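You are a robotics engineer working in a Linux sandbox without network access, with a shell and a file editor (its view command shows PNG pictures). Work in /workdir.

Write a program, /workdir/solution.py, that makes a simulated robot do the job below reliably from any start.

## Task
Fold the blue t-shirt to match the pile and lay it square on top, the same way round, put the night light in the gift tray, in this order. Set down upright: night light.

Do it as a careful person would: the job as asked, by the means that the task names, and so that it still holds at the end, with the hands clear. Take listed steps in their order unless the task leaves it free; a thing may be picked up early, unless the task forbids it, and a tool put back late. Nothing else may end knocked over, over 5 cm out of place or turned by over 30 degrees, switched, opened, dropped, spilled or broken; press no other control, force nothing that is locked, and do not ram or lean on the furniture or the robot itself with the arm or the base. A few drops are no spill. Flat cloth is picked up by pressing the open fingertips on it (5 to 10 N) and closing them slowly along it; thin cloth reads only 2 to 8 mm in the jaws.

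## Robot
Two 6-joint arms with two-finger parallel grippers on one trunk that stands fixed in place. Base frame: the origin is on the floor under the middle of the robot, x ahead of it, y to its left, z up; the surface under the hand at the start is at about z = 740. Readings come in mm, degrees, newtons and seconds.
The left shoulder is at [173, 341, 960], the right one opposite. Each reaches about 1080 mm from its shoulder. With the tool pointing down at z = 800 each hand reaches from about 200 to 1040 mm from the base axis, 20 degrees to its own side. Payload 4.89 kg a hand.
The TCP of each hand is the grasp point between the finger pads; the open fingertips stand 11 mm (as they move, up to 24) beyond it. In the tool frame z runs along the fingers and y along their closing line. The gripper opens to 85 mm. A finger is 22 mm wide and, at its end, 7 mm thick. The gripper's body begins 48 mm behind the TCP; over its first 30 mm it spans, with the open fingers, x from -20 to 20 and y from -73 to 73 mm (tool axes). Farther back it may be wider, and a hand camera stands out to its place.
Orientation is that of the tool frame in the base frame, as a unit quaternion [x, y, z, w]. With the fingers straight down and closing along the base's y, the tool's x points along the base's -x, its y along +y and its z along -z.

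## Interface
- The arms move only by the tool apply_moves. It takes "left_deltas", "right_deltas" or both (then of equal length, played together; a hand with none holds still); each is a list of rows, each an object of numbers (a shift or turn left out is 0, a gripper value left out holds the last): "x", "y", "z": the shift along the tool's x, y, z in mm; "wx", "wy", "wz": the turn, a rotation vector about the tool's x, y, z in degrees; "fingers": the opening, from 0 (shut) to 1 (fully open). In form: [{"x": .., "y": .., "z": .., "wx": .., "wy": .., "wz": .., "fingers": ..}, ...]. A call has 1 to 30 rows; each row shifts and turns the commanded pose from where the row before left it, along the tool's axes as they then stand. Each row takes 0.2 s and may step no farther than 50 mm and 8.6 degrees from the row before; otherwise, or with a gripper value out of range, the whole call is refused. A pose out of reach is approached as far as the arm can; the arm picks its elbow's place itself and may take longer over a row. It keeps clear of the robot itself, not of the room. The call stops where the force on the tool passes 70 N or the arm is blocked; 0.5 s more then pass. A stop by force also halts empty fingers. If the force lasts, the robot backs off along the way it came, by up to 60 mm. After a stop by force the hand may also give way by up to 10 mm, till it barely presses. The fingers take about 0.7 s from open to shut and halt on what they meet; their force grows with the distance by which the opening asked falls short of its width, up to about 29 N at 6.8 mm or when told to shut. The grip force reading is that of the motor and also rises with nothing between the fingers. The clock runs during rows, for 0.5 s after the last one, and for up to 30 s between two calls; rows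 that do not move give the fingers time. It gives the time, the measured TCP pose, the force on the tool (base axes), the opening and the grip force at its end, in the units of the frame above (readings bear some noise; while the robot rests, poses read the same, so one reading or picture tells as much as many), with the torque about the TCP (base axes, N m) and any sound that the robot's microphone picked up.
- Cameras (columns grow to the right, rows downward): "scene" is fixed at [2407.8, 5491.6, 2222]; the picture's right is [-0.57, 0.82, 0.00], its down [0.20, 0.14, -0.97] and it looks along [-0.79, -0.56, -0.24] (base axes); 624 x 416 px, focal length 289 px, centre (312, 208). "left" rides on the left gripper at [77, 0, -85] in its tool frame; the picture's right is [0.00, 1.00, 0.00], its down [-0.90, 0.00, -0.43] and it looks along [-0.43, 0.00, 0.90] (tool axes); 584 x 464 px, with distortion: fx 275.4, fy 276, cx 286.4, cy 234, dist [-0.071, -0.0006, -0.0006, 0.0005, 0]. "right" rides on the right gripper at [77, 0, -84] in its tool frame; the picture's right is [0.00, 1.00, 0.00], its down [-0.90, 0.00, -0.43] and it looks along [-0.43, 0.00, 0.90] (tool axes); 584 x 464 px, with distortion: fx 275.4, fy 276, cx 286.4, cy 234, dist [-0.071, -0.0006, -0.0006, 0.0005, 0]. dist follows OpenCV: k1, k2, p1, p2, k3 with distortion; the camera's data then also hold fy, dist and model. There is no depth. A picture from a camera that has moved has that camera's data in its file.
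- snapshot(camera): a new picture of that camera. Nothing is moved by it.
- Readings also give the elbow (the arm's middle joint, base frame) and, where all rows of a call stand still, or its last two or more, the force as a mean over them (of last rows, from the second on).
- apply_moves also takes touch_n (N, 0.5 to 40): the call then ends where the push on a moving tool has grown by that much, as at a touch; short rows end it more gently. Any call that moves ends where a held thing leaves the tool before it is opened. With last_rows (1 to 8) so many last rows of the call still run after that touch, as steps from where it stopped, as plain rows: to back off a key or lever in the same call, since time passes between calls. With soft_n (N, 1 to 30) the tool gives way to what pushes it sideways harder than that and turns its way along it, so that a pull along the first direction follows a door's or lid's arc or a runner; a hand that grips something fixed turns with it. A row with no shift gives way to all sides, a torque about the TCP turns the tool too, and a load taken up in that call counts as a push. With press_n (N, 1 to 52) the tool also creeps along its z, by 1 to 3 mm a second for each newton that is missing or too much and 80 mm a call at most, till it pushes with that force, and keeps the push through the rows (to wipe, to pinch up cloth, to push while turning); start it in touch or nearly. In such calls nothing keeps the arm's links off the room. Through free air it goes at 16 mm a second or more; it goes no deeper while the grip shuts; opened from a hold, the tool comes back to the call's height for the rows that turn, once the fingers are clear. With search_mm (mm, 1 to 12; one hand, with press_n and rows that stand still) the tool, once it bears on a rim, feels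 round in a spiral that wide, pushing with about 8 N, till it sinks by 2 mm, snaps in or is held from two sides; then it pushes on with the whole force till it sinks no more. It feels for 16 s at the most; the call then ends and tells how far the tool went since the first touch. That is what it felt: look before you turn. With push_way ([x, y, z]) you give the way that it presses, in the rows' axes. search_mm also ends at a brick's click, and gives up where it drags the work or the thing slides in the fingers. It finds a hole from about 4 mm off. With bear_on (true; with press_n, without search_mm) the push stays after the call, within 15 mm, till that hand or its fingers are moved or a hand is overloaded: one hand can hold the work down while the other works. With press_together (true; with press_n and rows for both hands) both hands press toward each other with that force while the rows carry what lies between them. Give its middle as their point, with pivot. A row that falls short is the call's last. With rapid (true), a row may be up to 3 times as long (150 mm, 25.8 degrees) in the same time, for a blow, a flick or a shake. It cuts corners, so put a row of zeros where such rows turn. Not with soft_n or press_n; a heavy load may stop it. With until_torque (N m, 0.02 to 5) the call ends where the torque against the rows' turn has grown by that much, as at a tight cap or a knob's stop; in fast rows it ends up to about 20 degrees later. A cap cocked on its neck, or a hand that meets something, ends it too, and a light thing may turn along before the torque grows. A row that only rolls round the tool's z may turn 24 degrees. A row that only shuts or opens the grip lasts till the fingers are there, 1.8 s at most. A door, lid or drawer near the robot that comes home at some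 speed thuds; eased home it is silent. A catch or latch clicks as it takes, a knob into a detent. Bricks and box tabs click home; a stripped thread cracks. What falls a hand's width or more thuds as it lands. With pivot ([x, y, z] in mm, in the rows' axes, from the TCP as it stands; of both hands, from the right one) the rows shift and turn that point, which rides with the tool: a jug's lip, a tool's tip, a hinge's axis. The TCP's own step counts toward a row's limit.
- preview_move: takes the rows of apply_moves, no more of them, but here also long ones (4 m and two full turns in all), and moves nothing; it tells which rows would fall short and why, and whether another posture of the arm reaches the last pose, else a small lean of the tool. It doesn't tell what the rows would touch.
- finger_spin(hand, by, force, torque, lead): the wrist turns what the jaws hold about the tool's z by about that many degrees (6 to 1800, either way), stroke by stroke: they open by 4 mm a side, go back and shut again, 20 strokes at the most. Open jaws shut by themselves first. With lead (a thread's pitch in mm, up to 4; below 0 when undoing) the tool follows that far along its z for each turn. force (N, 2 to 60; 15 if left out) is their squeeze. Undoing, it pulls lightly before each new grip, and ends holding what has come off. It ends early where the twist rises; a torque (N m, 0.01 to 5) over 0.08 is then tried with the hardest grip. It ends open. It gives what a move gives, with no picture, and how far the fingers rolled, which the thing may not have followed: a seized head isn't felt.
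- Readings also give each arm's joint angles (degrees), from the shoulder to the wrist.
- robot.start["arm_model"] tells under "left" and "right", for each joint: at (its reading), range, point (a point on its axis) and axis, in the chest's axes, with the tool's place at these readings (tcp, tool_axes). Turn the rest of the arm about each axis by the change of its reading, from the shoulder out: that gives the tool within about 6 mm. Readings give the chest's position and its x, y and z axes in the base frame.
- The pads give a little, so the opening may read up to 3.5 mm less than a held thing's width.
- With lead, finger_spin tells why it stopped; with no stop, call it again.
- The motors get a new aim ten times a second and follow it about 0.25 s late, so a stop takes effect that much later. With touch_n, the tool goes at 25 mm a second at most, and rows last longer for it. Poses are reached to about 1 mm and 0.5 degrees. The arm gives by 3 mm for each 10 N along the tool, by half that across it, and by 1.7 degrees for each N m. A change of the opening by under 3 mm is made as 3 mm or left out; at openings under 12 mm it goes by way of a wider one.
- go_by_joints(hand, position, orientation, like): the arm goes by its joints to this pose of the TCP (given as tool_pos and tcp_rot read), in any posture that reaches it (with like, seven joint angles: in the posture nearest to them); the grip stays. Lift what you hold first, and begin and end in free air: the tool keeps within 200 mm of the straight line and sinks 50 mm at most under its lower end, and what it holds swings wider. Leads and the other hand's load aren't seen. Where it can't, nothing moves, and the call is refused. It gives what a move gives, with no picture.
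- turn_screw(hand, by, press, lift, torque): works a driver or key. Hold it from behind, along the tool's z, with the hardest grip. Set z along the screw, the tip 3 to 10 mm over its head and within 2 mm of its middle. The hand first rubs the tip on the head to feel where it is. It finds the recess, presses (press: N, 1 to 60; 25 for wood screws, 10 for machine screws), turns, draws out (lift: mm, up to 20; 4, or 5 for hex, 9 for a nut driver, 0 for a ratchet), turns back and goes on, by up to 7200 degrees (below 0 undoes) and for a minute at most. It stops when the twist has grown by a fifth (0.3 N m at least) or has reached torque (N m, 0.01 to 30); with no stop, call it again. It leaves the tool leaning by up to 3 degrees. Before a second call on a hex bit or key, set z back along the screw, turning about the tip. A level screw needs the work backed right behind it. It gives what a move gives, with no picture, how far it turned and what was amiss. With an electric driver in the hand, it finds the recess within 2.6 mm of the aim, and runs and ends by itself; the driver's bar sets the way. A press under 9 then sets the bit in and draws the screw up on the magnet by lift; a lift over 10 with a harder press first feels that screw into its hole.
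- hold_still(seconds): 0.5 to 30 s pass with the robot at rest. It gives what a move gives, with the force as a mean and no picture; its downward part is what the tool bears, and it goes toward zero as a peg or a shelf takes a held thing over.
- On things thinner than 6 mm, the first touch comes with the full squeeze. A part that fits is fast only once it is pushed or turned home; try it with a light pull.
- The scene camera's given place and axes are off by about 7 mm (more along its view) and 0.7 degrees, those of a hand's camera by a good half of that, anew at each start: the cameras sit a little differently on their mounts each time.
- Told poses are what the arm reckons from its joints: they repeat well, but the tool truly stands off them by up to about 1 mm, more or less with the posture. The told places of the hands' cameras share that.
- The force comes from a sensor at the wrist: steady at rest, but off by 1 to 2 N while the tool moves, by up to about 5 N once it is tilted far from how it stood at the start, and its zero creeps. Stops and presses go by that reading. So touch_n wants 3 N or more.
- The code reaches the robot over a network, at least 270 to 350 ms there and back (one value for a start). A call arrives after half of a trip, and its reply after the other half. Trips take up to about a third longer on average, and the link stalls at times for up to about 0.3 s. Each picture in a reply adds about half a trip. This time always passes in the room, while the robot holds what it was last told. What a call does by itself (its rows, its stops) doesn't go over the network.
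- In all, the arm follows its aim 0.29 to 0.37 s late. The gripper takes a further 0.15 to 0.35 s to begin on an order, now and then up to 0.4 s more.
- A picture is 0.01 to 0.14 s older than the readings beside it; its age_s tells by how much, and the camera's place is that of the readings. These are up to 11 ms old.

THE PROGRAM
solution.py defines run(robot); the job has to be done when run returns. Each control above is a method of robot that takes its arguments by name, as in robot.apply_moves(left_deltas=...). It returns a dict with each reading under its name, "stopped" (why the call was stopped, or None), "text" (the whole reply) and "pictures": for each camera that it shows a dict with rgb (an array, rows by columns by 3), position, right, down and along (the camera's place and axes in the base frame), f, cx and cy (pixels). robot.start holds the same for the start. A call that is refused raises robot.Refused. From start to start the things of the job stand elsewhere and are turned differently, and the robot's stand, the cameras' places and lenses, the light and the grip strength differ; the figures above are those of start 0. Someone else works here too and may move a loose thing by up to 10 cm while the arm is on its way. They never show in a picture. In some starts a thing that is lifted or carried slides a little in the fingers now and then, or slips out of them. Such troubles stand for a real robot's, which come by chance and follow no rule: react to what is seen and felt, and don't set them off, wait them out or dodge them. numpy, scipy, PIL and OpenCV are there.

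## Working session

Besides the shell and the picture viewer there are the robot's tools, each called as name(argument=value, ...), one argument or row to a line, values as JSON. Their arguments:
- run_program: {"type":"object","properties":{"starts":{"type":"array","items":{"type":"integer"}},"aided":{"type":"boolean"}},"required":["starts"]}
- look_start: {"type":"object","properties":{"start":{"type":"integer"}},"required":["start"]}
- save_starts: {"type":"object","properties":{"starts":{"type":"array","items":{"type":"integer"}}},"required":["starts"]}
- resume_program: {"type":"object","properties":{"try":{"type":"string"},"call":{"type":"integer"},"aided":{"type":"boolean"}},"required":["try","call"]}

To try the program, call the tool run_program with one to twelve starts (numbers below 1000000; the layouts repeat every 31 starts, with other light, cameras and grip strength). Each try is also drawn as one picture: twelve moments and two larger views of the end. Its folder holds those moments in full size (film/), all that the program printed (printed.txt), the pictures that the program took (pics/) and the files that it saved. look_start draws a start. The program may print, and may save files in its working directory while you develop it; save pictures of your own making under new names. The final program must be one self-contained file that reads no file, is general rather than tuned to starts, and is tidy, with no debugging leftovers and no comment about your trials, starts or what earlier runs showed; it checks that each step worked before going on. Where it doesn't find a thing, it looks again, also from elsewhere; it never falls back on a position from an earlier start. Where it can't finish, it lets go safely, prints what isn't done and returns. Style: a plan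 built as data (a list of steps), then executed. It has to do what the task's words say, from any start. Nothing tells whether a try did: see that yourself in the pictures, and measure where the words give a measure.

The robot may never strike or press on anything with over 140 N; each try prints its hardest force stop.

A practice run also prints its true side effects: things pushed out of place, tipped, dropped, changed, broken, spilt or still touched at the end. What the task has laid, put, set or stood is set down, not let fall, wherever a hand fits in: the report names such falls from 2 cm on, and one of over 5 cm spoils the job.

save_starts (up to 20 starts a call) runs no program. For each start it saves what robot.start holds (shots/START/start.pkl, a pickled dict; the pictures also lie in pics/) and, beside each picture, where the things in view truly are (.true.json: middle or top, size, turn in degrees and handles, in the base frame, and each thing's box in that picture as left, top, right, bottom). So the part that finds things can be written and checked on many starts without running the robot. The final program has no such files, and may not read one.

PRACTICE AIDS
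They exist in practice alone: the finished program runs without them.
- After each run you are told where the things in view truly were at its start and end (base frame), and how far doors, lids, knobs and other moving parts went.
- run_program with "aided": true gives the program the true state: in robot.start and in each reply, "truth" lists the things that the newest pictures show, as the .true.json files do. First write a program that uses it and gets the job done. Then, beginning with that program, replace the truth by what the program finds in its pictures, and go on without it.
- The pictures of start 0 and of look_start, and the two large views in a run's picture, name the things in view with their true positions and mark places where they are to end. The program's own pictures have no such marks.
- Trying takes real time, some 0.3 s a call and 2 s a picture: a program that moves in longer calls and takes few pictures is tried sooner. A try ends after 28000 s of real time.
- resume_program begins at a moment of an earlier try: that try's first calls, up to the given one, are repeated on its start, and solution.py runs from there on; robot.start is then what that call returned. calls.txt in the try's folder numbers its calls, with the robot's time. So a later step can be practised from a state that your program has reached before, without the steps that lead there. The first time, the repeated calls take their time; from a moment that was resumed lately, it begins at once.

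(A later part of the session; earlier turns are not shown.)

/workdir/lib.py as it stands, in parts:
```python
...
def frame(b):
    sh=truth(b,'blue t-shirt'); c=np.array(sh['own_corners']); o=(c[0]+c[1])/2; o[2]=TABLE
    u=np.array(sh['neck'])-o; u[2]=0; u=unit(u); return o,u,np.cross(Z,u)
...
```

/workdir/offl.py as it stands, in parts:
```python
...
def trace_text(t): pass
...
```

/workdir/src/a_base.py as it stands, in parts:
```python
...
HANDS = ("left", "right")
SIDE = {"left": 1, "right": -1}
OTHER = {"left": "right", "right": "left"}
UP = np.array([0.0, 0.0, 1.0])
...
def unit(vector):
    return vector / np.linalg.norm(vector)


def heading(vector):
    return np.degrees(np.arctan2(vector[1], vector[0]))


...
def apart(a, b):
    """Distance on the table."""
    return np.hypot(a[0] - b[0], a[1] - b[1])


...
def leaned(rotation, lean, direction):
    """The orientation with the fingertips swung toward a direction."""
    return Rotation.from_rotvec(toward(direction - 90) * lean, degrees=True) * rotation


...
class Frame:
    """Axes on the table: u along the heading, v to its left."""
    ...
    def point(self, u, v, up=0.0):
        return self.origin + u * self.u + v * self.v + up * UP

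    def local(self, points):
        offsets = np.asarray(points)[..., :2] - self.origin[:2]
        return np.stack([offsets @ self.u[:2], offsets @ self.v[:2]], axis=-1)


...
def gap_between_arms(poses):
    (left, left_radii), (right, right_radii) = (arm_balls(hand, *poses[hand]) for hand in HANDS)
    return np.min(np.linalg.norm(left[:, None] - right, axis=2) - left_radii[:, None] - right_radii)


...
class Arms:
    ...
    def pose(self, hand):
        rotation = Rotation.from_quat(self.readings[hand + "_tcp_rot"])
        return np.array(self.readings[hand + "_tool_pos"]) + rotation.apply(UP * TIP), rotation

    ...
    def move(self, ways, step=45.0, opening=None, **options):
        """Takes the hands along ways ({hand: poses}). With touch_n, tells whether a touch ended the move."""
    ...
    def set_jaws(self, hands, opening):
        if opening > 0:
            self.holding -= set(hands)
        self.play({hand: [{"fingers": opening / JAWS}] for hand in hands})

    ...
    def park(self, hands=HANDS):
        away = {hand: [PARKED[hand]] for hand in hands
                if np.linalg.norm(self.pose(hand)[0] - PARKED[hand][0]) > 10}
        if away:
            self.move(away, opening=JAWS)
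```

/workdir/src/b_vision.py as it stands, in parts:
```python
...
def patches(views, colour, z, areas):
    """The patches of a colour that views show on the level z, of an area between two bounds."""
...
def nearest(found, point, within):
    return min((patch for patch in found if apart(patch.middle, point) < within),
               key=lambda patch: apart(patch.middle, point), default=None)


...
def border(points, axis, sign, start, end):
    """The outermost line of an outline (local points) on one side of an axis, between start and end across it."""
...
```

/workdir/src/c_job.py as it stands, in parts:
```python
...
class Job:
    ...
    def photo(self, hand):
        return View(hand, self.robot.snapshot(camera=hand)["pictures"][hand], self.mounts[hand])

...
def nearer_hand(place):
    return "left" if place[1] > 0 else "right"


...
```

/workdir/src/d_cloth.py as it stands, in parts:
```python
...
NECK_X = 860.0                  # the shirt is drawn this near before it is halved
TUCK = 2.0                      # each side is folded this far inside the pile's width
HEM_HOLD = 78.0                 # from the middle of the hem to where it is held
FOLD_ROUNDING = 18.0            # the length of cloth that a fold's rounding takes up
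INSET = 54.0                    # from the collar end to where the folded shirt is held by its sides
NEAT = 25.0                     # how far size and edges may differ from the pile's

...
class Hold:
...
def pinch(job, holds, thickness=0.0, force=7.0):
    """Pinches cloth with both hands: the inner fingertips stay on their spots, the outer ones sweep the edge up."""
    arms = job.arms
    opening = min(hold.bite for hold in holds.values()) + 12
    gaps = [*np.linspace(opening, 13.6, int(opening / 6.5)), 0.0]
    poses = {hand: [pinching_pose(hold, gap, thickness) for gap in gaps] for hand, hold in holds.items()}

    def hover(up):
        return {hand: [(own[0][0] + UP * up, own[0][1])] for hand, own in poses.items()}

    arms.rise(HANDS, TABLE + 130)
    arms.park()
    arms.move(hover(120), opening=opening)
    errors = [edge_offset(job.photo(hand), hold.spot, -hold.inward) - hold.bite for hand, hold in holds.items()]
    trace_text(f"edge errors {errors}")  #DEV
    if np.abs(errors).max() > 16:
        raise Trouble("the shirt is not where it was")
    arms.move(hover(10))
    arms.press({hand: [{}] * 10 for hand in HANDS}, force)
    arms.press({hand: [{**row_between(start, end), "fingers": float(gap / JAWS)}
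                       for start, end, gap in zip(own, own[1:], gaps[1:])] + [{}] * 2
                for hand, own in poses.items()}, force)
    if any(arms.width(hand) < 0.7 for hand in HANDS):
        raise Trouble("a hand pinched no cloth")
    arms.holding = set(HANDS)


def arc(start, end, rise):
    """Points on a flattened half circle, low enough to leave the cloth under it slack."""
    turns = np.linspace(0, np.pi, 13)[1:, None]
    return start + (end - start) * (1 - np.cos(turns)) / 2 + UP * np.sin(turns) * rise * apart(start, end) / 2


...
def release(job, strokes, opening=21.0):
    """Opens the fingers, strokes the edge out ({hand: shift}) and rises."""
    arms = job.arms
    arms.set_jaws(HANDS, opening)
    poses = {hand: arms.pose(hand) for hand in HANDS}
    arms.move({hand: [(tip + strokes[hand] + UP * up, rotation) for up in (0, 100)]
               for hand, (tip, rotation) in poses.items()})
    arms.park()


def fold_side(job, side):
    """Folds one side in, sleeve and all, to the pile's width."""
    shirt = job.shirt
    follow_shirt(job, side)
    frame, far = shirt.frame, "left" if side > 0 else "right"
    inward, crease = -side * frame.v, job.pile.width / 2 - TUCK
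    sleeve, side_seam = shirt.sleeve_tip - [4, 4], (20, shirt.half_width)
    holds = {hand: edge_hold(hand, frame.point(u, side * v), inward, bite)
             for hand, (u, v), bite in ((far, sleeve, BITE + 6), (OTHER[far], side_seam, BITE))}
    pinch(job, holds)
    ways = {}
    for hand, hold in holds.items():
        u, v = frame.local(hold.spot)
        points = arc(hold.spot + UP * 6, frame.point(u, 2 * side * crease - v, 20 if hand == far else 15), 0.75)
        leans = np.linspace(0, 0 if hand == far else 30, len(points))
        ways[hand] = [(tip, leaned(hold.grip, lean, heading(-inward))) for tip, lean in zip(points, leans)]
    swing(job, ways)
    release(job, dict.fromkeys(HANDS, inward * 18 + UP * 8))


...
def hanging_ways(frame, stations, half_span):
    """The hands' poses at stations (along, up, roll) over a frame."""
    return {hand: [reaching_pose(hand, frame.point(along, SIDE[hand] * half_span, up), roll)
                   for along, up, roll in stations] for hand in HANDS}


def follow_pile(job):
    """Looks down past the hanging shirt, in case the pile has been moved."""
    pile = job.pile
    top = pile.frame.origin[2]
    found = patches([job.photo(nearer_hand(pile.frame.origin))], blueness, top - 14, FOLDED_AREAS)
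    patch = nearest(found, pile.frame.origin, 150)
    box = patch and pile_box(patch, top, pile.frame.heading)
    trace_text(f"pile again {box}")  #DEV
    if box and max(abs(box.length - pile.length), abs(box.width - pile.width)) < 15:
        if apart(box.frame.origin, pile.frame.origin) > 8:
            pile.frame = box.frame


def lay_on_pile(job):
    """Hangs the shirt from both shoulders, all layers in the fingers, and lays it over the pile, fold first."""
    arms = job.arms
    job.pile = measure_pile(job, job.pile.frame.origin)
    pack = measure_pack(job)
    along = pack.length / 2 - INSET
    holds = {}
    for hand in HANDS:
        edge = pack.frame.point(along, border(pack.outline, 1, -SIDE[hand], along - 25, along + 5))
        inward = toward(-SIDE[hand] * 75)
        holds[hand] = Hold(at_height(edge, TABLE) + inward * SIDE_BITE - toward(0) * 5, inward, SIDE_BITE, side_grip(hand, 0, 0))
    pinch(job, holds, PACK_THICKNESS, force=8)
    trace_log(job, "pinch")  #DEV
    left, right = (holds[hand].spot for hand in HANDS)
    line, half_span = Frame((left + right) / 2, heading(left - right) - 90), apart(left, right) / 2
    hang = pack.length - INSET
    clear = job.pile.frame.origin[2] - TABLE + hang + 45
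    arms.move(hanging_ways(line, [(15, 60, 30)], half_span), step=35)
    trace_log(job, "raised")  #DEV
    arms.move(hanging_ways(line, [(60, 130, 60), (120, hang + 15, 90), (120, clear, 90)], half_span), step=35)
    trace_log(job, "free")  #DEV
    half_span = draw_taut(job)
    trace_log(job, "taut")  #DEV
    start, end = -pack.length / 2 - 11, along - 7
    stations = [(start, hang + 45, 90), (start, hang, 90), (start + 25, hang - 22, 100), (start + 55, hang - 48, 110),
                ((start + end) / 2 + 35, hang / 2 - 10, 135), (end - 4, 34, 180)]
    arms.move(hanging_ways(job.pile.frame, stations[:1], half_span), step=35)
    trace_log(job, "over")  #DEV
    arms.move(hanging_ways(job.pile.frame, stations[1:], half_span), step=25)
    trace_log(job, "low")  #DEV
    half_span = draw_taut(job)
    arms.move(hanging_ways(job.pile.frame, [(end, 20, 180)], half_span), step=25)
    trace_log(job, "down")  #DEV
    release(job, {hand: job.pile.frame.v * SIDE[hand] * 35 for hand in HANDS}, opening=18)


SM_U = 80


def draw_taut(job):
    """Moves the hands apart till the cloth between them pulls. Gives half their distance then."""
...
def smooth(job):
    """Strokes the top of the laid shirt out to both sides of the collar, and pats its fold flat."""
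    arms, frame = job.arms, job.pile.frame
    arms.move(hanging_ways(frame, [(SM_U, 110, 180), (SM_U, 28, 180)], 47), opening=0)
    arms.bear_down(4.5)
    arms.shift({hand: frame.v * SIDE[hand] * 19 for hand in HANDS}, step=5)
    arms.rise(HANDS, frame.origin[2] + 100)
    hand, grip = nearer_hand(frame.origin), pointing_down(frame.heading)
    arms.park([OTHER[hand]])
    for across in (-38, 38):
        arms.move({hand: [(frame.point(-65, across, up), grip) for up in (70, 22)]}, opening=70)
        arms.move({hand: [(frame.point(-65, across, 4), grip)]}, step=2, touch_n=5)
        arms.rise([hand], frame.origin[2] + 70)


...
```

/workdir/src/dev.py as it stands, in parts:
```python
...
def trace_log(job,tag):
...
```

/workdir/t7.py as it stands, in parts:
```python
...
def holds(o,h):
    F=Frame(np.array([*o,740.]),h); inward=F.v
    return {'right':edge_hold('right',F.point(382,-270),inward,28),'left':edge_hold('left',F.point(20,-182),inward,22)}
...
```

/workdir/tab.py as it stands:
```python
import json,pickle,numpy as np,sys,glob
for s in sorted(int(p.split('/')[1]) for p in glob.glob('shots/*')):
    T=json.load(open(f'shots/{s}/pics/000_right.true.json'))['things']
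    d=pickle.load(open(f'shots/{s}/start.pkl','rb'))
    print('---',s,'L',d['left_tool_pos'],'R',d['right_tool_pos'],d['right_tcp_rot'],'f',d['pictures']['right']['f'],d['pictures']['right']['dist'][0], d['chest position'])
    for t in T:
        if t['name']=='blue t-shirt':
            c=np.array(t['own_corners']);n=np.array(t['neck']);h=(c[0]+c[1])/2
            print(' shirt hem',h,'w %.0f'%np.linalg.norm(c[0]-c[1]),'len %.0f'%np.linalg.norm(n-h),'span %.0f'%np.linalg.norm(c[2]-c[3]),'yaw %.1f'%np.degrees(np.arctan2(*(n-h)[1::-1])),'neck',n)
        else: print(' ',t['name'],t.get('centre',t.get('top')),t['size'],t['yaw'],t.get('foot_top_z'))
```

```bash
cd /workdir; cat t7.py t8.py offl.py; cat x7.py; ls runs | tail -20; cat tr.sh; cat ev.py fin.py
```

```text
exec(open('src/a_base.py').read()+open('src/b_vision.py').read()+open('src/c_job.py').read()+open('src/d_cloth.py').read())
names=['upper','forearm','w1','w2','hand','jaws','tip','cam']
def pair(poses):
    (l,lr),(r,rr)=(arm_balls(h,*poses[h]) for h in HANDS)
    D=np.linalg.norm(l[:,None]-r,axis=2)-lr[:,None]-rr; i,j=np.unravel_index(D.argmin(),D.shape)
    return '%.0f L %s%d %s R %s%d %s'%(D.min(),names[i//9],i%9,l[i].round(),names[j//9],j%9,r[j].round())
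def holds(o,h):
    F=Frame(np.array([*o,740.]),h); inward=F.v
    return {'right':edge_hold('right',F.point(382,-270),inward,28),'left':edge_hold('left',F.point(20,-182),inward,22)}
for name,o,h in (('12',(530.6,-127.8),2.1),('5',(551.5,-94),-2.6),('6',(463.5,-103),-1.7),('10',(469.5,-84),2),('1',(527.5,-52),1.2)):
    H=holds(o,h)
    for up in (120,0):
        P={k:(v.spot-v.inward*17+UP*up,v.grip) for k,v in H.items()}
        print(name,up,pair(P),{k:(v[0].round(),np.degrees(np.arccos(-v[1].apply(UP)[2])).round()) for k,v in P.items()})
H=holds((530.6,-127.8),2.1)
print(pair({'right':(np.array([887,-382,871.]),H['right'].grip),'left':(np.array([550,-254,871.]),H['left'].grip)}))
print(pair({'right':(np.array([907,-377,863.]),H['right'].grip),'left':(np.array([553,-290,864.]),H['left'].grip)}))
for h in HANDS: print(h,[p.round() for p in arm_balls(h,H[h].spot+UP*120,H[h].grip)[0][::9]])
print()
for o,h in (((530,-130),2.1),((560,-160),5),((560,-160),-4),((420,-160),2)):
  for lean in (0,10,20):
    H=holds(o,h); H['right'].grip=leaned(H['right'].grip,lean,h)
    print(o,h,lean,[round(gap_between_arms({k:(v.spot-v.inward*(17-s)+UP*up,v.grip) for k,v in H.items()})) for up,s in ((120,0),(80,0),(80,40),(0,0))], np.degrees(np.arccos(-H['left'].grip.apply(UP)[2])).round(), stretch('left',H['left'].spot+UP*120,H['left'].grip.apply(UP)).round())
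exec(open('offl.py').read())
from mont import mont
ims=[]
for d in sorted(glob.glob('runs/026*')):
    fs,k=check_pic(d)
    if k is None: continue
    M=mounts_of(d); pile=pile_of(d); V=[load(f,M) for f in fs[k-2:k]]; top=pile.frame.origin[2]
    out=[]
    for vs in (V,V[1:]):
        patch=nearest(patches(vs,blueness,top-14,(10e3,np.inf)),pile.frame.origin,300)
        P=pile.frame.local(patch.outline); P=P[np.abs(P[:,1])<220]; end=P[:,0].max()
        s=[border(P,1,side,end-100,end-50) for side in (1,-1)]
        out.append((round(end-pile.length/2),np.round(np.mean(s)),np.round(s[0]-s[1])))
        im=np.zeros((500,500,3),'u1'); cv2.polylines(im,[(pile.frame.local(patch.outline)*.8+250).astype('i4')],1,(255,255,255)); cv2.rectangle(im,(154,164),(346,336),(0,0,255)); ims.append(im)
    print(d[-7:],out)
mont(ims[:12],6,'tmp/m1.png',.6)
import json,re,glob,sys
src=''.join(open('src/'+f).read() for f in ('a_base.py','b_vision.py','c_job.py','d_cloth.py','e_light.py')); exec(src)
def trace_text(t): pass
def trace_truth(j): pass
np.set_printoptions(precision=1,suppress=True,linewidth=200,legacy='1.25')
def mounts_of(d):
    l=[l for l in open(d+'/trace.txt') if 'mounts' in l][-1]
    a=re.findall(r'\[([^\]]*)\]',l); return {h:np.array([float(x) for x in s.split(',')]) for h,s in zip(HANDS,a)}
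def load(f,M):
    j=json.load(open(f[:-4]+'.json')); j['rgb']=cv2.imread(f)[...,::-1]; h='left' if 'left' in f.split('/')[-1] else 'right'
    return View(h,j,M[h])
def pile_of(d):
    l=[l for l in open(d+'/trace.txt') if 'pile Box' in l][-1]; n=[float(x) for x in re.findall(r'-?\d+\.?\d*',l)]
    return Box(Frame(np.array(n[:3]),n[3]),n[4],n[5])
def pics(d): 
    fs=[f for f in sorted(glob.glob(d+'/pics/*.png')) if 'scene' not in f]; return fs,[json.load(open(f[:-4]+'.json')) for f in fs]
def check_pic(d):
    fs,J=pics(d); k=[k for k,j in enumerate(J) if j['along'][1]<-0.8 and j['position'][2]<930 and abs(j['along'][0])<.05 and 'right' in fs[k]]
    return (fs,k[-1]-1) if k else (fs,None)
def run(robot):
    job=Job(robot); arms=job.arms
    job.mounts={k:np.array(v) for k,v in zip(HANDS,MOUNTS)}
    job.pile=Box(Frame(np.array(PILE+[775.]),-2.3),239,216); F=job.pile.frame
    job.arms.park()
    smooth(job)
    check_pile(job); side_views(job,job.pile.frame.origin)
MOUNTS=[[0.2,0.4,0.2,4.8,2.2,4.5],[0.4,0.1,0.1,0.5,3.6,4]]; PILE=[586.4,-353.3]
021_start4
021_start7
021_start8
022_start3
023_start3
024_start3
025_start3
026_start0
026_start1
026_start10
026_start11
026_start12
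026_start13
026_start14
026_start2
026_start4
026_start5
026_start6
026_start9
027_start0
d=$(ls -d runs/${1:-}* | tail -1); f=$(find $d -name trace.txt | head -1); cat $f | sed 's/\.0\b//g; s/\. / /g; s/\.\]/]/g; s/  */ /g; s/\[ /[/g; s/-0\b/0/g' | cut -c1-${W:-260}
"""python3 ev.py RUN: the last TRUTH of each start in the true pile frame"""
import sys,glob,json,ast,numpy as np
for d in sorted(glob.glob('runs/%s*'%sys.argv[1]),key=lambda d:int(d.split('start')[-1])):
    n=int(d.split('start')[-1])%31
    L=[l for l in open(d+'/trace.txt') if 'TRUTH' in l]
    if not L or n>15: continue
    t=ast.literal_eval(L[-1].split('TRUTH')[1].strip())
    T=[]
    for c in ('left','right','scene'): T+=json.load(open(f'shots/{n}/pics/000_{c}.true.json'))['things']
    p=max([t for t in T if t['name']=='folded blue t-shirt'],key=lambda t:t['centre'][2]); a=np.radians(p['yaw']+90)
    R=np.array([[np.cos(a),-np.sin(a)],[np.sin(a),np.cos(a)]]); f=lambda P:((np.array(P)[...,:2]-p['centre'][:2])@R).round().astype(int)
    print(d[-8:],'ctr',f(t['centre']),'corners',*f(t['corners']),'hem',*f(t['own_corners'][:2]),'neck',f(t['neck']),t['neck'][2],'top',t['top_z'])
"""python3 fin.py RUN [top|side]: the check_pile picture (and side view) of each start, found via the trace"""
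import sys,glob,cv2,json,numpy as np
from mont import mont
ims=[];lab=[];mode=sys.argv[2] if len(sys.argv)>2 else 'top'
for d in sorted(glob.glob('runs/%s*'%sys.argv[1]),key=lambda d:int(d.split('start')[-1])):
    fs=[f for f in sorted(glob.glob(d+'/pics/*right.png'))]
    J=[json.load(open(f[:-4]+'.json')) for f in fs]
    side=[k for k,j in enumerate(J) if j['along'][1]<-0.8 and j['position'][2]<930 and abs(j['along'][0])<.05]
    if not side: continue
    k=side[-1]
    if mode=='top': ims.append(cv2.resize(cv2.imread(fs[k-1])[40:290,170:420],(470,470),interpolation=cv2.INTER_CUBIC))
    else: ims.append(cv2.resize(cv2.rotate(cv2.imread(fs[k])[100:330,115:495],cv2.ROTATE_180),(470,284),interpolation=cv2.INTER_CUBIC))
    lab.append(d.split('_')[-1]+' '+fs[k-1].split('/')[-1])
mont(ims,4,'tmp/m1.png',1,labels=lab)
```

```bash
cd /workdir; for d in runs/026*; do echo $d $(grep -E '^ +taut [0-9]' $d/trace.txt | tr -s ' ' | tr '\n' ';'); done; python3 tab.py 2>/dev/null | head -40; python3 ev.py 026; W=200 bash tr.sh 026_start0/ | sed -n '/== lay the/,/== bring/p'
```

```text
runs/026_start0 taut 138 167; taut 167 172;
runs/026_start1 taut 133 151; taut 148 160;
runs/026_start10 taut 129 153; taut 149 155;
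runs/026_start11 taut 127 150; taut 148 153;
runs/026_start12
runs/026_start13 taut 128 153; taut 153 158;
runs/026_start14 taut 133 160; taut 157 161;
runs/026_start2 taut 128 151; taut 150 157;
runs/026_start4 taut 126 151; taut 150 155;
runs/026_start5 taut 137 167; taut 164 169;
runs/026_start6 taut 126 146; taut 142 153;
runs/026_start9 taut 133 152; taut 151 157;
--- 0 L [383.9, 650.5, 972.4] R [549.2, -111.2, 1069.3] [0.0, 1.0, 0.001, 0.0] f 275.4 -0.071 [0.0, -0.1, 960.0]
 shirt hem [467.5  79.5 742.5] w 365 len 484 span 548 yaw 0.5 neck [951.  84. 742.]
  night light [779.0, 488.0, 768.0] [40.0, 40.0, 56.0] -94.0 [740.0, 796.0]
  works tray [816.0, -315.0, 744.0] [122.0, 102.0] -102.0 None
  folded blue t-shirt [588.0, -352.0, 771.0] [215.0, 244.0, 21.0] -92.0 [761.0, 781.0]
  folded blue t-shirt [585.0, -362.0, 750.0] [215.0, 244.0, 21.0] -95.0 [738.0, 762.0]
--- 1 L [537.1, 159.7, 1030.5] R [567.1, -335.7, 1032.1] [0.0, 1.0, 0.0, 0.0] f 275.4 -0.071 [-0.0, -0.0, 960.0]
 shirt hem [527.5 -52.5 742. ] w 365 len 484 span 549 yaw 1.2 neck [1011.  -42.  742.]
  night light [810.0, 433.0, 768.0] [40.0, 40.0, 56.0] 26.0 [740.0, 796.0]
  works tray [937.0, -509.0, 744.0] [122.0, 102.0] -96.0 None
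  folded blue t-shirt [641.0, -539.0, 771.0] [215.0, 244.0, 21.0] -92.0 [761.0, 781.0]
  folded blue t-shirt [639.0, -550.0, 750.0] [215.0, 244.0, 21.0] -94.0 [738.0, 762.0]
--- 2 L [620.7, 322.5, 1042.8] R [698.4, -313.0, 1051.6] [0.0, 1.0, 0.0, 0.0] f 275.4 -0.071 [0.2, 0.1, 959.8]
 shirt hem [425.5  27.5 742. ] w 365 len 484 span 549 yaw 1.2 neck [909.  38. 742.]
  night light [786.0, 386.0, 768.0] [40.0, 40.0, 56.0] -89.0 [740.0, 796.0]
  works tray [848.0, -423.0, 744.0] [122.0, 102.0] -58.0 None
  folded blue t-shirt [579.0, -359.0, 771.0] [215.0, 244.0, 21.0] -78.0 [761.0, 781.0]
  gift tray [848.0, -423.0, 751.0] [130.0, 110.0, 22.0] -58.0 [740.0, 762.0]
--- 3 L [526.3, 193.1, 987.9] R [499.7, -254.4, 1066.5] [-0.001, 1.0, 0.001, 0.0] f 275.4 -0.071 [0.3, 0.2, 960.0]
 shirt hem [491.  61. 742.] w 364 len 484 span 549 yaw -2.8 neck [974.  37. 742.]
  night light [707.0, 368.0, 768.0] [40.0, 40.0, 56.0] 87.0 [740.0, 796.0]
  works tray [910.0, -342.0, 744.0] [122.0, 102.0] -80.0 None
  folded blue t-shirt [637.0, -393.0, 771.0] [215.0, 244.0, 21.0] -101.0 [761.0, 781.0]
  folded blue t-shirt [633.0, -406.0, 750.0] [215.0, 244.0, 21.0] -104.0 [738.0, 762.0]
--- 4 L [704.9, 261.8, 1007.0] R [673.9, -241.1, 1051.0] [0.0, 1.0, 0.0, 0.0] f 275.4 -0.071 [-0.1, -0.1, 959.8]
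 shirt hem [474.5  22.  742. ] w 364 len 484 span 548 yaw 2.3 neck [958.  41. 742.]
  night light [689.0, 375.0, 768.0] [40.0, 40.0, 56.0] 62.0 [740.0, 796.0]
  works tray [928.0, -358.0, 744.0] [122.0, 102.0] -86.0 None
  folded blue t-shirt [644.0, -423.0, 771.0] [215.0, 244.0, 21.0] -87.0 [761.0, 781.0]
  folded blue t-shirt [643.0, -430.0, 750.0] [215.0, 244.0, 21.0] -90.0 [738.0, 762.0]
  gift tray [928.0, -358.0, 751.0] [130.0, 110.0, 22.0] -86.0 [740.0, 762.0]
--- 5 L [550.9, 102.6, 1006.6] R [658.7, -330.8, 1038.3] [0.0, 1.0, 0.0, -0.001] f 275.4 -0.071 [0.2, 0.1, 959.9]
 shirt hem [551.5 -94.  742. ] w 364 len 484 span 550 yaw -2.6 neck [1035. -116.  742.]
  night light [704.0, 344.0, 768.0] [40.0, 40.0, 56.0] 112.0 [740.0, 796.0]
  works tray [915.0, -491.0, 744.0] [122.0, 102.0] -104.0 None
  folded blue t-shirt [669.0, -496.0, 771.0] [215.0, 244.0, 21.0] -85.0 [761.0, 781.0]
  folded blue t-shirt [671.0, -501.0, 750.0] [215.0, 244.0, 21.0] -87.0 [738.0, 762.0]
  gift tray [915.0, -491.0, 751.0] [130.0, 110.0, 22.0] -104.0 [740.0, 762.0]
--- 6 L [636.0, 222.0, 1068.5] R [681.6, -392.5, 995.1] [0.0, 1.0, -0.001, 0.001] f 275.4 -0.071 [-0.2, 0.0, 960.0]
 shirt hem [ 463.5 -103.   742. ] w 364 len 484 span 548 yaw -1.7 neck [ 947. -117.  742.]
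6_start0 ctr [-14  -5] corners [114  88] [-113   99] [-113 -101] [ 107 -115] hem [107  33] [103 -44] neck [70  2] 787 top 814
6_start1 ctr [-12 -10] corners [110  87] [-99 101] [-114  -99] [ 114 -107] hem [118  44] [103 -53] neck [ 96 -15] 794 top 813
6_start2 ctr [-11  -1] corners [ 105 -105] [114  75] [-103  102] [-102  -96] hem [113  23] [109 -42] neck [97  0] 795 top 815
6_start4 ctr [-12  -2] corners [ 111 -100] [116  90] [-108   95] [-106  -94] hem [121  37] [105 -42] neck [93  3] 802 top 816
6_start5 ctr [-16  -6] corners [ 101 -114] [100  97] [-109  101] [-125  -97] hem [105  37] [110 -55] neck [96 -4] 789 top 816
6_start6 ctr [-9 -2] corners [116 -97] [113 105] [-104   96] [-108  -92] hem [118  40] [116 -50] neck [100  -8] 790 top 812
6_start9 ctr [-11  -1] corners [119 105] [-103   98] [-107  -92] [ 110 -100] hem [120  39] [106 -31] neck [98 -5] 787 top 814
_start10 ctr [-12 -20] corners [  98 -124] [120  71] [-104   89] [-111 -110] hem [112   9] [105 -68] neck [ 96 -30] 787 top 814
_start11 ctr [-17  -7] corners [111  91] [-111   91] [-115  -97] [ 105 -111] hem [112  26] [103 -60] neck [ 94 -10] 788 top 816
_start13 ctr [-13 -13] corners [104  94] [-113   89] [-115 -108] [ 111 -112] hem [112  33] [109 -50] neck [ 98 -13] 790 top 811
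_start14 ctr [-16  -5] corners [109 -99] [102 112] [-119   95] [-116  -97] hem [119  52] [104 -34] neck [97 -4] 789 top 813
 == lay the shirt on the pile
 183.7 r1241 park<look | L [480 430 1020] F[1 0 0] w85.3 g0 
 185.3 r1242 look<measure_pile | R [507 -371 1029] F[0 0 0] w85.3 g0 
 188.5 r1246 look<find | R [642 -355 1034] F[1 0 0] w85.3 g0 
 ring 0.1 0
 pile Box(([586.4, -353.3, 775 ]), heading=-2.3), length=240.4, width=218.2, outline=None)
 191.7 r1251 park<look | R [480 -430 1020] F[1 1 0] w85.3 g0 
 194.9 r1256 look<find | L [774 83 1020] F[0 0 0] w85.3 g0 
 folded shirt ([742.5, 71.1, 754 ]), heading=176.5) 245 x 213 fill 0.93
 TRUTH {'centre': [753, 68, 751], 'corners': [[864, 161, 756], [630, 177, 752], [623, -30, 755], [854, -41, 753]], 'top_z': 769, 'own_corners': [[627, 126, 744], [624, 33, 746], [741, 129, 753], [735,
 198.9 r1261 park<pinch | L [481 432 1018] F[1 0 0] w85.3 g0 
 204.5 r1269 pinch<lay_on_pile | L [679 167 859] F[0 0 -1] w50 g0 | R [668 -18 859] F[0 1 0] w50 g0 
 edge errors [-1, 1]
 208.1 r1296 pinch<lay_on_pile | L [679 166 750] F[0 0 0] w50 g0 | R [667 -18 750] F[0 0 0] w50 g0 
 211.1 r1353 pinch<lay_on_pile | L [680 166 742] F[-1 0 7] w50.5 g1 | R [667 -16 742] F[-1 0 9] w50.8 g2 {'press_n': 8} 
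 213.9 r1418 pinch<lay_on_pile | L [686 145 746] F[1 1 6] w7.3 g12 | R [674 6 746] F[0 -1 8] w7.6 g11 {'press_n': 8} 
 215.7 r1452 lay_on_pile<<module> | L [700 140 800] F[0 -2 -1] w6.8 g11 | R [687 6 799] F[0 1 1] w6.8 g8 
 raised hem [-52 32 -3] [-51 -35 -6] sleeves [43 58 -37] [47 -47 -38] neck [-57 4 -38]
 219.7 r1543 lay_on_pile<<module> | L [805 132 1011] F[0 -2 -2] w6.5 g11 | R [792 -5 1011] F[1 2 1] w6.5 g8 
 223.2 r1611 draw_taut<lay_on_pile | L [806 147 1010] F[0 -4 -2] w6.5 g10 | R [791 -20 1010] F[0 4 1] w6.5 g7 {'touch_n': 3} stopped in row 13 (left hand): the force on the tool changed by as much as 
 taut 138 167
 taut hem [4 31 35] [-16 -36 32] sleeves [18 47 -87] [6 -57 -71] neck [-50 3 16]
 228.4 r1682 lay_on_pile<<module> | L [457 -267 1011] F[0 -3 -1] w6.5 g10 | R [448 -428 1012] F[0 3 1] w6.5 g7 
 over hem [2 29 35] [-12 -33 31] sleeves [21 46 -90] [7 -58 -71] neck [-53 3 12]
 233.6 r1762 lay_on_pile<<module> | L [649 -273 809] F[0 -5 -1] w6.5 g10 | R [640 -440 808] F[1 4 1] w6.5 g7 
 235.6 r1796 draw_taut<lay_on_pile | L [648 -270 808] F[0 -6 -1] w6.5 g9 | R [640 -442 808] F[1 5 1] w6.5 g8 {'touch_n': 3} stopped in row 5 (right hand): the force on the tool changed by as much as w
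 taut 167 172
 236.8 r1814 lay_on_pile<<module> | L [652 -270 796] F[0 -6 -1] w6.5 g9 | R [644 -441 796] F[0 4 2] w6.5 g8 
 238.3 r1834 set_jaws<release | L [653 -270 797] F[0 -2 0] w18.4 g0 | R [644 -442 796] F[0 1 1] w18.4 g0 
 240.2 r1848 release<lay_on_pile | L [654 -235 898] F[0 -2 0] w18.4 g0 | R [643 -478 897] F[1 1 0] w18.4 g0 
 245.8 r1854 park<release | L [480 430 1021] F[1 0 0] w85.3 g0 | R [480 -430 1020] F[1 1 0] w85.3 g0 
 == smooth the shirt
 251.8 r1865 smooth<<module> | L [648 -304 805] F[0 -1 -1] w0 g22 | R [643 -408 804] F[1 1 2] w0 g22 
 254.9 r1909 smooth<<module> | L [648 -304 793] F[0 -1 2] w0 g22 {'touch_n': 3} stopped in row 10 (left hand): the force on the tool changed by as much as was asked; the commanded pose now lies on the
 257.8 r1952 smooth<<module> | R [644 -408 794] F[1 2 2] w0 g21 {'touch_n': 3} stopped in row 10 (right hand): the force on the tool changed by as much as was asked; the commanded pose now lies on the
 259.7 r1989 smooth<<module> | L [649 -285 793] F[1 -5 2] w0 g23 | R [642 -427 793] F[1 4 3] w0 g21 
 261.1 r2008 rise<smooth | L [649 -284 873] F[0 -2 0] w0 g22 | R [643 -428 874] F[0 2 1] w0 g21 
 265.6 r2013 park<smooth | L [481 430 1019] F[1 -1 0] w84.8 g0 
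 271.4 r2027 smooth<<module> | R [520 -388 796] F[0 0 1] w70.7 g0 
 274.1 r2066 smooth<<module> | R [521 -389 785] F[-1 0 4] w70.7 g1 {'touch_n': 5} stopped in row 9 (right hand): the force on the tool changed by as much as was asked; the commanded pose now lies on t
 275.5 r2082 rise<smooth | R [520 -389 845] F[0 0 0] w70.7 g0 
 277.3 r2090 smooth<<module> | R [523 -312 797] F[0 1 0] w70.7 g0 
 280.2 r2123 smooth<<module> | R [523 -313 785] F[0 1 3] w71.3 g1 {'touch_n': 5} stopped in row 10 (right hand): the force on the tool changed by as much as was asked; the commanded pose now lies on t
 281.6 r2134 rise<smooth | R [522 -313 844] F[0 0 -1] w70.7 g0 
 282.8 r2135 rise<look | R [522 -313 870] F[0 0 0] w70.7 g0 
 284.8 r2137 look<find | R [642 -352 1052] F[0 0 0] w85.3 g0 
 on pile [-116.7 -113.7] [119.7 114.4] of 120 109
 TRUTH {'centre': [574, -357, 793], 'corners': [[705, -268, 782], [479, -249, 796], [472, -449, 792], [691, -471, 780]], 'top_z': 814, 'own_corners': [[696, -323, 791], [689, -400, 791], [556, -315, 7
 ring 0.1 0
 289.9 r2143 side_views<_chk | R [586 -203 840] F[0 0 0] w85.3 g0 
 292 r2146 rise<side_views | R [586 -203 950] F[0 -1 0] w85.3 g0 
 == bring the night light within reach
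```

```bash
cd /workdir; cp -r src tmp/src_0600; python3 - <<'EOF'
import re
p='src/d_cloth.py'; s=open(p).read()
def rep(a,b):
    global s
    assert s.count(a)==1,(s.count(a),a)
    s=s.replace(a,b)
rep('''TUCK = 2.0                      # each side is folded this far inside the pile's width
''','''HEM_CREASE, SHOULDER_CREASE = -2.0, 3.0     # where the ends of a side's crease are aimed, from the pile's edge
''')
rep("INSET = 54.0 ","INSET = 48.0 ")
rep("    arms.move(hover(120), opening=opening)","    arms.move(hover(HOVER), opening=opening)")
rep("NEAT = 25.0  ","HOVER = 110.0                   # the height from which a hand checks its edge\nNEAT = 25.0  ")
rep('''    arms.set_jaws(HANDS, opening)
    poses = {hand: arms.pose(hand) for hand in HANDS}
    arms.move({hand: [(tip + strokes[hand] + UP * up, rotation) for up in (0, 100)]
               for hand, (tip, rotation) in poses.items()})
    arms.park()
''','''    arms.set_jaws(HANDS, opening)
    arms.shift(strokes)
    arms.shift(dict.fromkeys(HANDS, UP * 100))
    arms.park()
''')
rep('''    inward, crease = -side * frame.v, job.pile.width / 2 - TUCK
''','''    inward = -side * frame.v
''')
rep('''    pinch(job, holds)
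    ways = {}
    for hand, hold in holds.items():
        u, v = frame.local(hold.spot)
        points = arc(hold.spot + UP * 6, frame.point(u, 2 * side * crease - v, 20 if hand == far else 15), 0.75)
        leans = np.linspace(0, 0 if hand == far else 30, len(points))
        ways[hand] = [(tip, leaned(hold.grip, lean, heading(-inward))) for tip, lean in zip(points, leans)]
''','''    for _ in range(5):
        if gap_between_arms({hand: (hold.spot + UP * HOVER, hold.grip) for hand, hold in holds.items()}) < 50:
            holds[far].grip = leaned(holds[far].grip, 5, frame.heading)
    pinch(job, holds)
    ways = {}
    for hand, crease, height, lean in ((far, SHOULDER_CREASE, 20, 0), (OTHER[far], HEM_CREASE, 15, 30)):
        hold = holds[hand]
        u, v = frame.local(hold.spot)
        points = arc(hold.spot + UP * 6, frame.point(u, side * (job.pile.width + 2 * crease) - v, height), 0.75)
        ways[hand] = [(tip, leaned(hold.grip, lean * share, heading(-inward)))
                      for tip, share in zip(points, np.linspace(0, 1, len(points)))]
''')
a=s.index('def follow_pile'); b=s.index('def lay_on_pile')
s=s[:a]+'''def pile_has_moved(job):
    """Looks down past the hanging shirt at the collar end of the pile, and follows it if it lies elsewhere."""
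    pile = job.pile
    found = patches([job.photo(nearer_hand(pile.frame.origin))], blueness, pile.frame.origin[2] - 14, (10e3, np.inf))
    patch = nearest(found, pile.frame.origin, 300)
    if not patch:
        return False
    points = pile.frame.local(patch.outline)
    points = points[np.abs(points[:, 1]) < pile.width]
    end = points[:, 0].max(initial=-pile.length)
    try:
        left, right = (border(points, 1, side, end - 75, end - 45) for side in (1, -1))
    except Trouble:
        return False
    shift = end - 4 - pile.length / 2, (left + right) / 2
    trace_text(f"pile again {np.array(shift)} width {left - right:.0f}")  #DEV
    if abs(left - right - pile.width) > 15 or not 10 < np.hypot(*shift) < 130:
        return False
    pile.frame.origin = pile.frame.point(*shift)
    return True


'''+s[b:]
rep('''    arms.move(hanging_ways(line, [(15, 60, 30)], half_span), step=35)
    trace_log(job, "raised")  #DEV
    arms.move(hanging_ways(line, [(60, 130, 60), (120, hang + 15, 90), (120, clear, 90)], half_span), step=35)
''','''    arms.move(hanging_ways(line, [(15, 60, 30)], half_span + 4), step=35)
    trace_log(job, "raised")  #DEV
    arms.move(hanging_ways(line, [(60, 130, 60), (120, hang + 15, 90), (120, clear, 90)], half_span + 7), step=35)
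''')
rep('''    arms.move(hanging_ways(job.pile.frame, stations[:1], half_span), step=35)
    trace_log(job, "over")  #DEV
    arms.move(hanging_ways(job.pile.frame, stations[1:], half_span), step=25)
    trace_log(job, "low")  #DEV
    half_span = draw_taut(job)
    arms.move(hanging_ways(job.pile.frame, [(end, 20, 180)], half_span), step=25)
''','''    for _ in range(3):
        line = Frame(job.pile.frame.point(0, LAY_ASIDE), job.pile.frame.heading)
        arms.move(hanging_ways(line, stations[:1], half_span), step=35)
        if not pile_has_moved(job):
            break
    trace_log(job, "over")  #DEV
    arms.move(hanging_ways(line, stations[1:], half_span), step=25)
    trace_log(job, "low")  #DEV
    arms.move(hanging_ways(line, [(end, 20, 180)], draw_taut(job)), step=25)
''')
rep("HOVER = 110.0 ","LAY_ASIDE = 4.0                 # the shirt settles this far to the right of the hands' middle\nHOVER = 110.0 ")
rep('''SM_U = 80


''','')
rep('''    poses = {hand: arms.pose(hand) for hand in HANDS}
    line = unit(poses["left"][0] - poses["right"][0])
    arms.move({hand: [(tip + line * SIDE[hand] * 20, grip)] for hand, (tip, grip) in poses.items()}, step=1.5, touch_n=3)
    trace_text(f'taut {apart(poses["left"][0], poses["right"][0]):.0f} {apart(arms.pose("left")[0], arms.pose("right")[0]):.0f}')  #DEV
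''','''    line = arms.pose("left")[0] - arms.pose("right")[0]
    arms.shift({hand: unit(line) * SIDE[hand] * 20 for hand in HANDS}, step=1.5, touch_n=3)
    trace_text(f'taut {np.linalg.norm(line):.0f} {apart(arms.pose("left")[0], arms.pose("right")[0]):.0f}')  #DEV
''')
rep('''    arms.move(hanging_ways(frame, [(SM_U, 110, 180), (SM_U, 28, 180)], 47), opening=0)
''','''    shoulders = job.pile.length / 2 - 42
    arms.move(hanging_ways(frame, [(shoulders, 110, 180), (shoulders, 26, 180)], 53), opening=0)
''')
open(p,'w').write(s)
EOF
grep -n "bear_down" -A3 src/d_cloth.py
```

```text
305:    arms.bear_down(4.5)
306-    arms.shift({hand: frame.v * SIDE[hand] * 19 for hand in HANDS}, step=5)
307-    arms.rise(HANDS, frame.origin[2] + 100)
308-    hand, grip = nearer_hand(frame.origin), pointing_down(frame.heading)
```

```bash
cd /workdir; cat mont.py zoom.py; ls runs/026_start2/pics | tail -22; W=200 bash tr.sh 026_start2/ | sed -n '/== bring/,$p'; cat runs/026_start2/printed.txt; ls runs/026_start2
```

```text
import sys, cv2, numpy as np
def mont(files, cols, out, scale=1.0, labels=None):
    ims=[cv2.imread(f) if isinstance(f,str) else f for f in files]
    h=max(i.shape[0] for i in ims); w=max(i.shape[1] for i in ims)
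    rows=(len(ims)+cols-1)//cols
    M=np.zeros((rows*h,cols*w,3),np.uint8)
    for k,i in enumerate(ims):
        i=i.copy()
        lab=labels[k] if labels else (files[k][-40:] if isinstance(files[k],str) else str(k))
        cv2.putText(i,lab,(5,18),0,0.55,(0,0,255),2)
        M[k//cols*h:k//cols*h+i.shape[0],k%cols*w:k%cols*w+i.shape[1]]=i
    if scale!=1: M=cv2.resize(M,None,fx=scale,fy=scale,interpolation=cv2.INTER_AREA)
    cv2.imwrite(out,M)
if __name__=='__main__':
    mont(sys.argv[4:],int(sys.argv[2]),sys.argv[1],float(sys.argv[3]))
"""python3 zoom.py RUN -k ... : (top view, side view) pairs; k counts hand pictures from the end"""
import sys,glob,cv2
from mont import mont
ims=[];lab=[]
for d in sorted(glob.glob('runs/%s*'%sys.argv[1])):
    fs=[f for f in sorted(glob.glob(d+'/pics/*.png')) if 'scene' not in f]
    for b in [int(a) for a in sys.argv[2:]] or [-2]:
        ims.append(cv2.resize(cv2.imread(fs[b])[40:290,170:420],(470,470),interpolation=cv2.INTER_CUBIC)); lab.append(d.split('_')[-1]+' '+fs[b].split('/')[-1])
        ims.append(cv2.resize(cv2.rotate(cv2.imread(fs[b+1])[40:420,115:495],cv2.ROTATE_180),(470,470),interpolation=cv2.INTER_CUBIC)); lab.append('')
mont(ims,4,'tmp/m1.png',1,labels=lab)
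181_left.json
181_left.png
183_left.json
183_left.png
194_right.json
194_right.png
196_right.json
196_right.png
198_right.json
198_right.png
201_right.json
201_right.png
203_right.json
203_right.png
207_right.json
207_right.png
214_right.json
214_right.png
216_right.json
216_right.png
218_right.json
218_right.png
 == bring the night light within reach
 301.1 r2140 overviews<find_anywhere | L [560 240 1180] F[1 -1 -1] w84.8 g0 | R [560 -239 1180] F[0 0 0] w85.2 g0 
 305.9 r2147 overviews<find_anywhere | L [640 381 1150] F[0 -1 0] w84.8 g0 | R [639 -379 1150] F[0 0 0] w85.2 g0 
 309.7 r2153 park<look | L [480 430 1020] F[0 -1 0] w84.8 g0 
 312.5 r2155 look<find | R [881 -423 945] F[0 0 0] w85.2 g0 
 tray [848.4 -422.2 760 ] 32
 316.4 r2160 park<look | R [480 -431 1019] F[0 0 0] w85.2 g0 
 320.2 r2162 look<find | L [843 388 916] F[0 -2 1] w84.8 g0 
 light [787.1 386.7 776 ]
 324 r2166 take_light<shift_light | L [787 385 879] F[1 -1 0] w84.8 g0 
 dome [785.4 388.4 776 ] 867
 326.2 r2169 take_light<shift_light | L [785 389 815] F[1 0 1] w84.8 g0 
 dome [785.8 388.4 776 ] 1010
 330.6 r2174 take_light<shift_light | L [786 389 750] F[1 -1 0] w84.8 g0 {'touch_n': 6} 
 332.6 r2177 set_jaws<take_light | L [786 389 750] F[1 0 0] w39.6 g26 
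 336.6 r2182 shift_light<hand_light_over | L [820 -1 762] F[1 0 0] w39.6 g26 
 338 r2184 set_down<shift_light | L [820 -1 755] F[1 0 0] w39.6 g26 {'touch_n': 4} 
 340.1 r2188 set_down<shift_light | L [820 -1 750] F[1 0 1] w39.6 g26 {'touch_n': 4} stopped in row 6 (left hand): the force on the tool changed by as much as was asked; the commanded pose now lies on
 341.6 r2189 set_jaws<set_down | L [820 -1 750] F[1 0 0] w58.4 g0 
 343.2 r2191 rise<set_down | L [821 -1 870] F[1 -1 0] w58.4 g0 
 347 r2195 park<look | L [480 429 1022] F[1 -1 0] w85.2 g0 
 350.7 r2198 look<find | R [841 -20 924] F[-1 0 0] w85.2 g0 
 light [820.5 0 776 ]
 == stand the night light in the tray
 354.6 r2203 look<find | R [887 -423 944] F[0 1 0] w85.2 g0 
 tray [848 -422 760] 32
 359.3 r2209 look<find | R [840 -19 925] F[-1 0 0] w85.2 g0 
 light [820.5 0.2 776 ]
 362.8 r2213 take_light<put_light_in_tray | R [820 0 880] F[0 0 0] w85.2 g0 
 dome [819.5 0.5 776 ] 829
 365.1 r2216 take_light<put_light_in_tray | R [820 0 815] F[0 0 0] w85.2 g0 
 dome [820.5 -1.2 776 ] 1053
 369.4 r2221 take_light<put_light_in_tray | R [821 -2 750] F[0 0 1] w85.2 g0 {'touch_n': 6} 
 372.3 r2224 set_jaws<take_light | R [821 -2 750] F[0 0 1] w39.6 g26 
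 377.6 r2230 put_light_in_tray<<module> | R [847 -422 783] F[0 0 0] w39.6 g26 
 under 42 1.00
 381.2 r2234 set_down<put_light_in_tray | R [848 -422 760] F[0 0 0] w39.6 g25 {'touch_n': 4} 
 383.6 r2237 set_down<put_light_in_tray | R [847 -421 754] F[0 0 1] w39.6 g26 {'touch_n': 4} stopped in row 7 (right hand): the force on the tool changed by as much as was asked; the commanded pose no
 385.1 r2238 set_jaws<set_down | R [847 -421 754] F[0 0 0] w57.6 g0 
 386.8 r2240 rise<set_down | R [848 -422 869] F[0 0 0] w57.6 g0 
 388.6 r2241 look<find | R [885 -423 945] F[0 0 0] w85.2 g0 
 tray [848.3 -422.2 760 ] 32
 390.6 r2244 look<find | R [889 -422 922] F[0 0 0] w85.2 g0 
 light [848.7 -420.8 776 ]
 inside -53
 392.6 r2246 look<find | R [890 -421 920] F[0 0 0] w85.2 g0 
 light [848.9 -421 776 ]
 396.7 r2249 park<<module> | R [480 -431 1020] F[0 0 0] w85.2 g0 
Done.
calls.txt
film
film.png
pics
printed.txt
solution.py
trace.txt
```

```bash
cd /workdir; P=runs/026_start2/pics; python3 mont.py tmp/m1.png 3 0.8 $P/194_right.png $P/198_right.png $P/201_right.png $P/203_right.png $P/207_right.png $P/216_right.png
```

```text
(no output)
```

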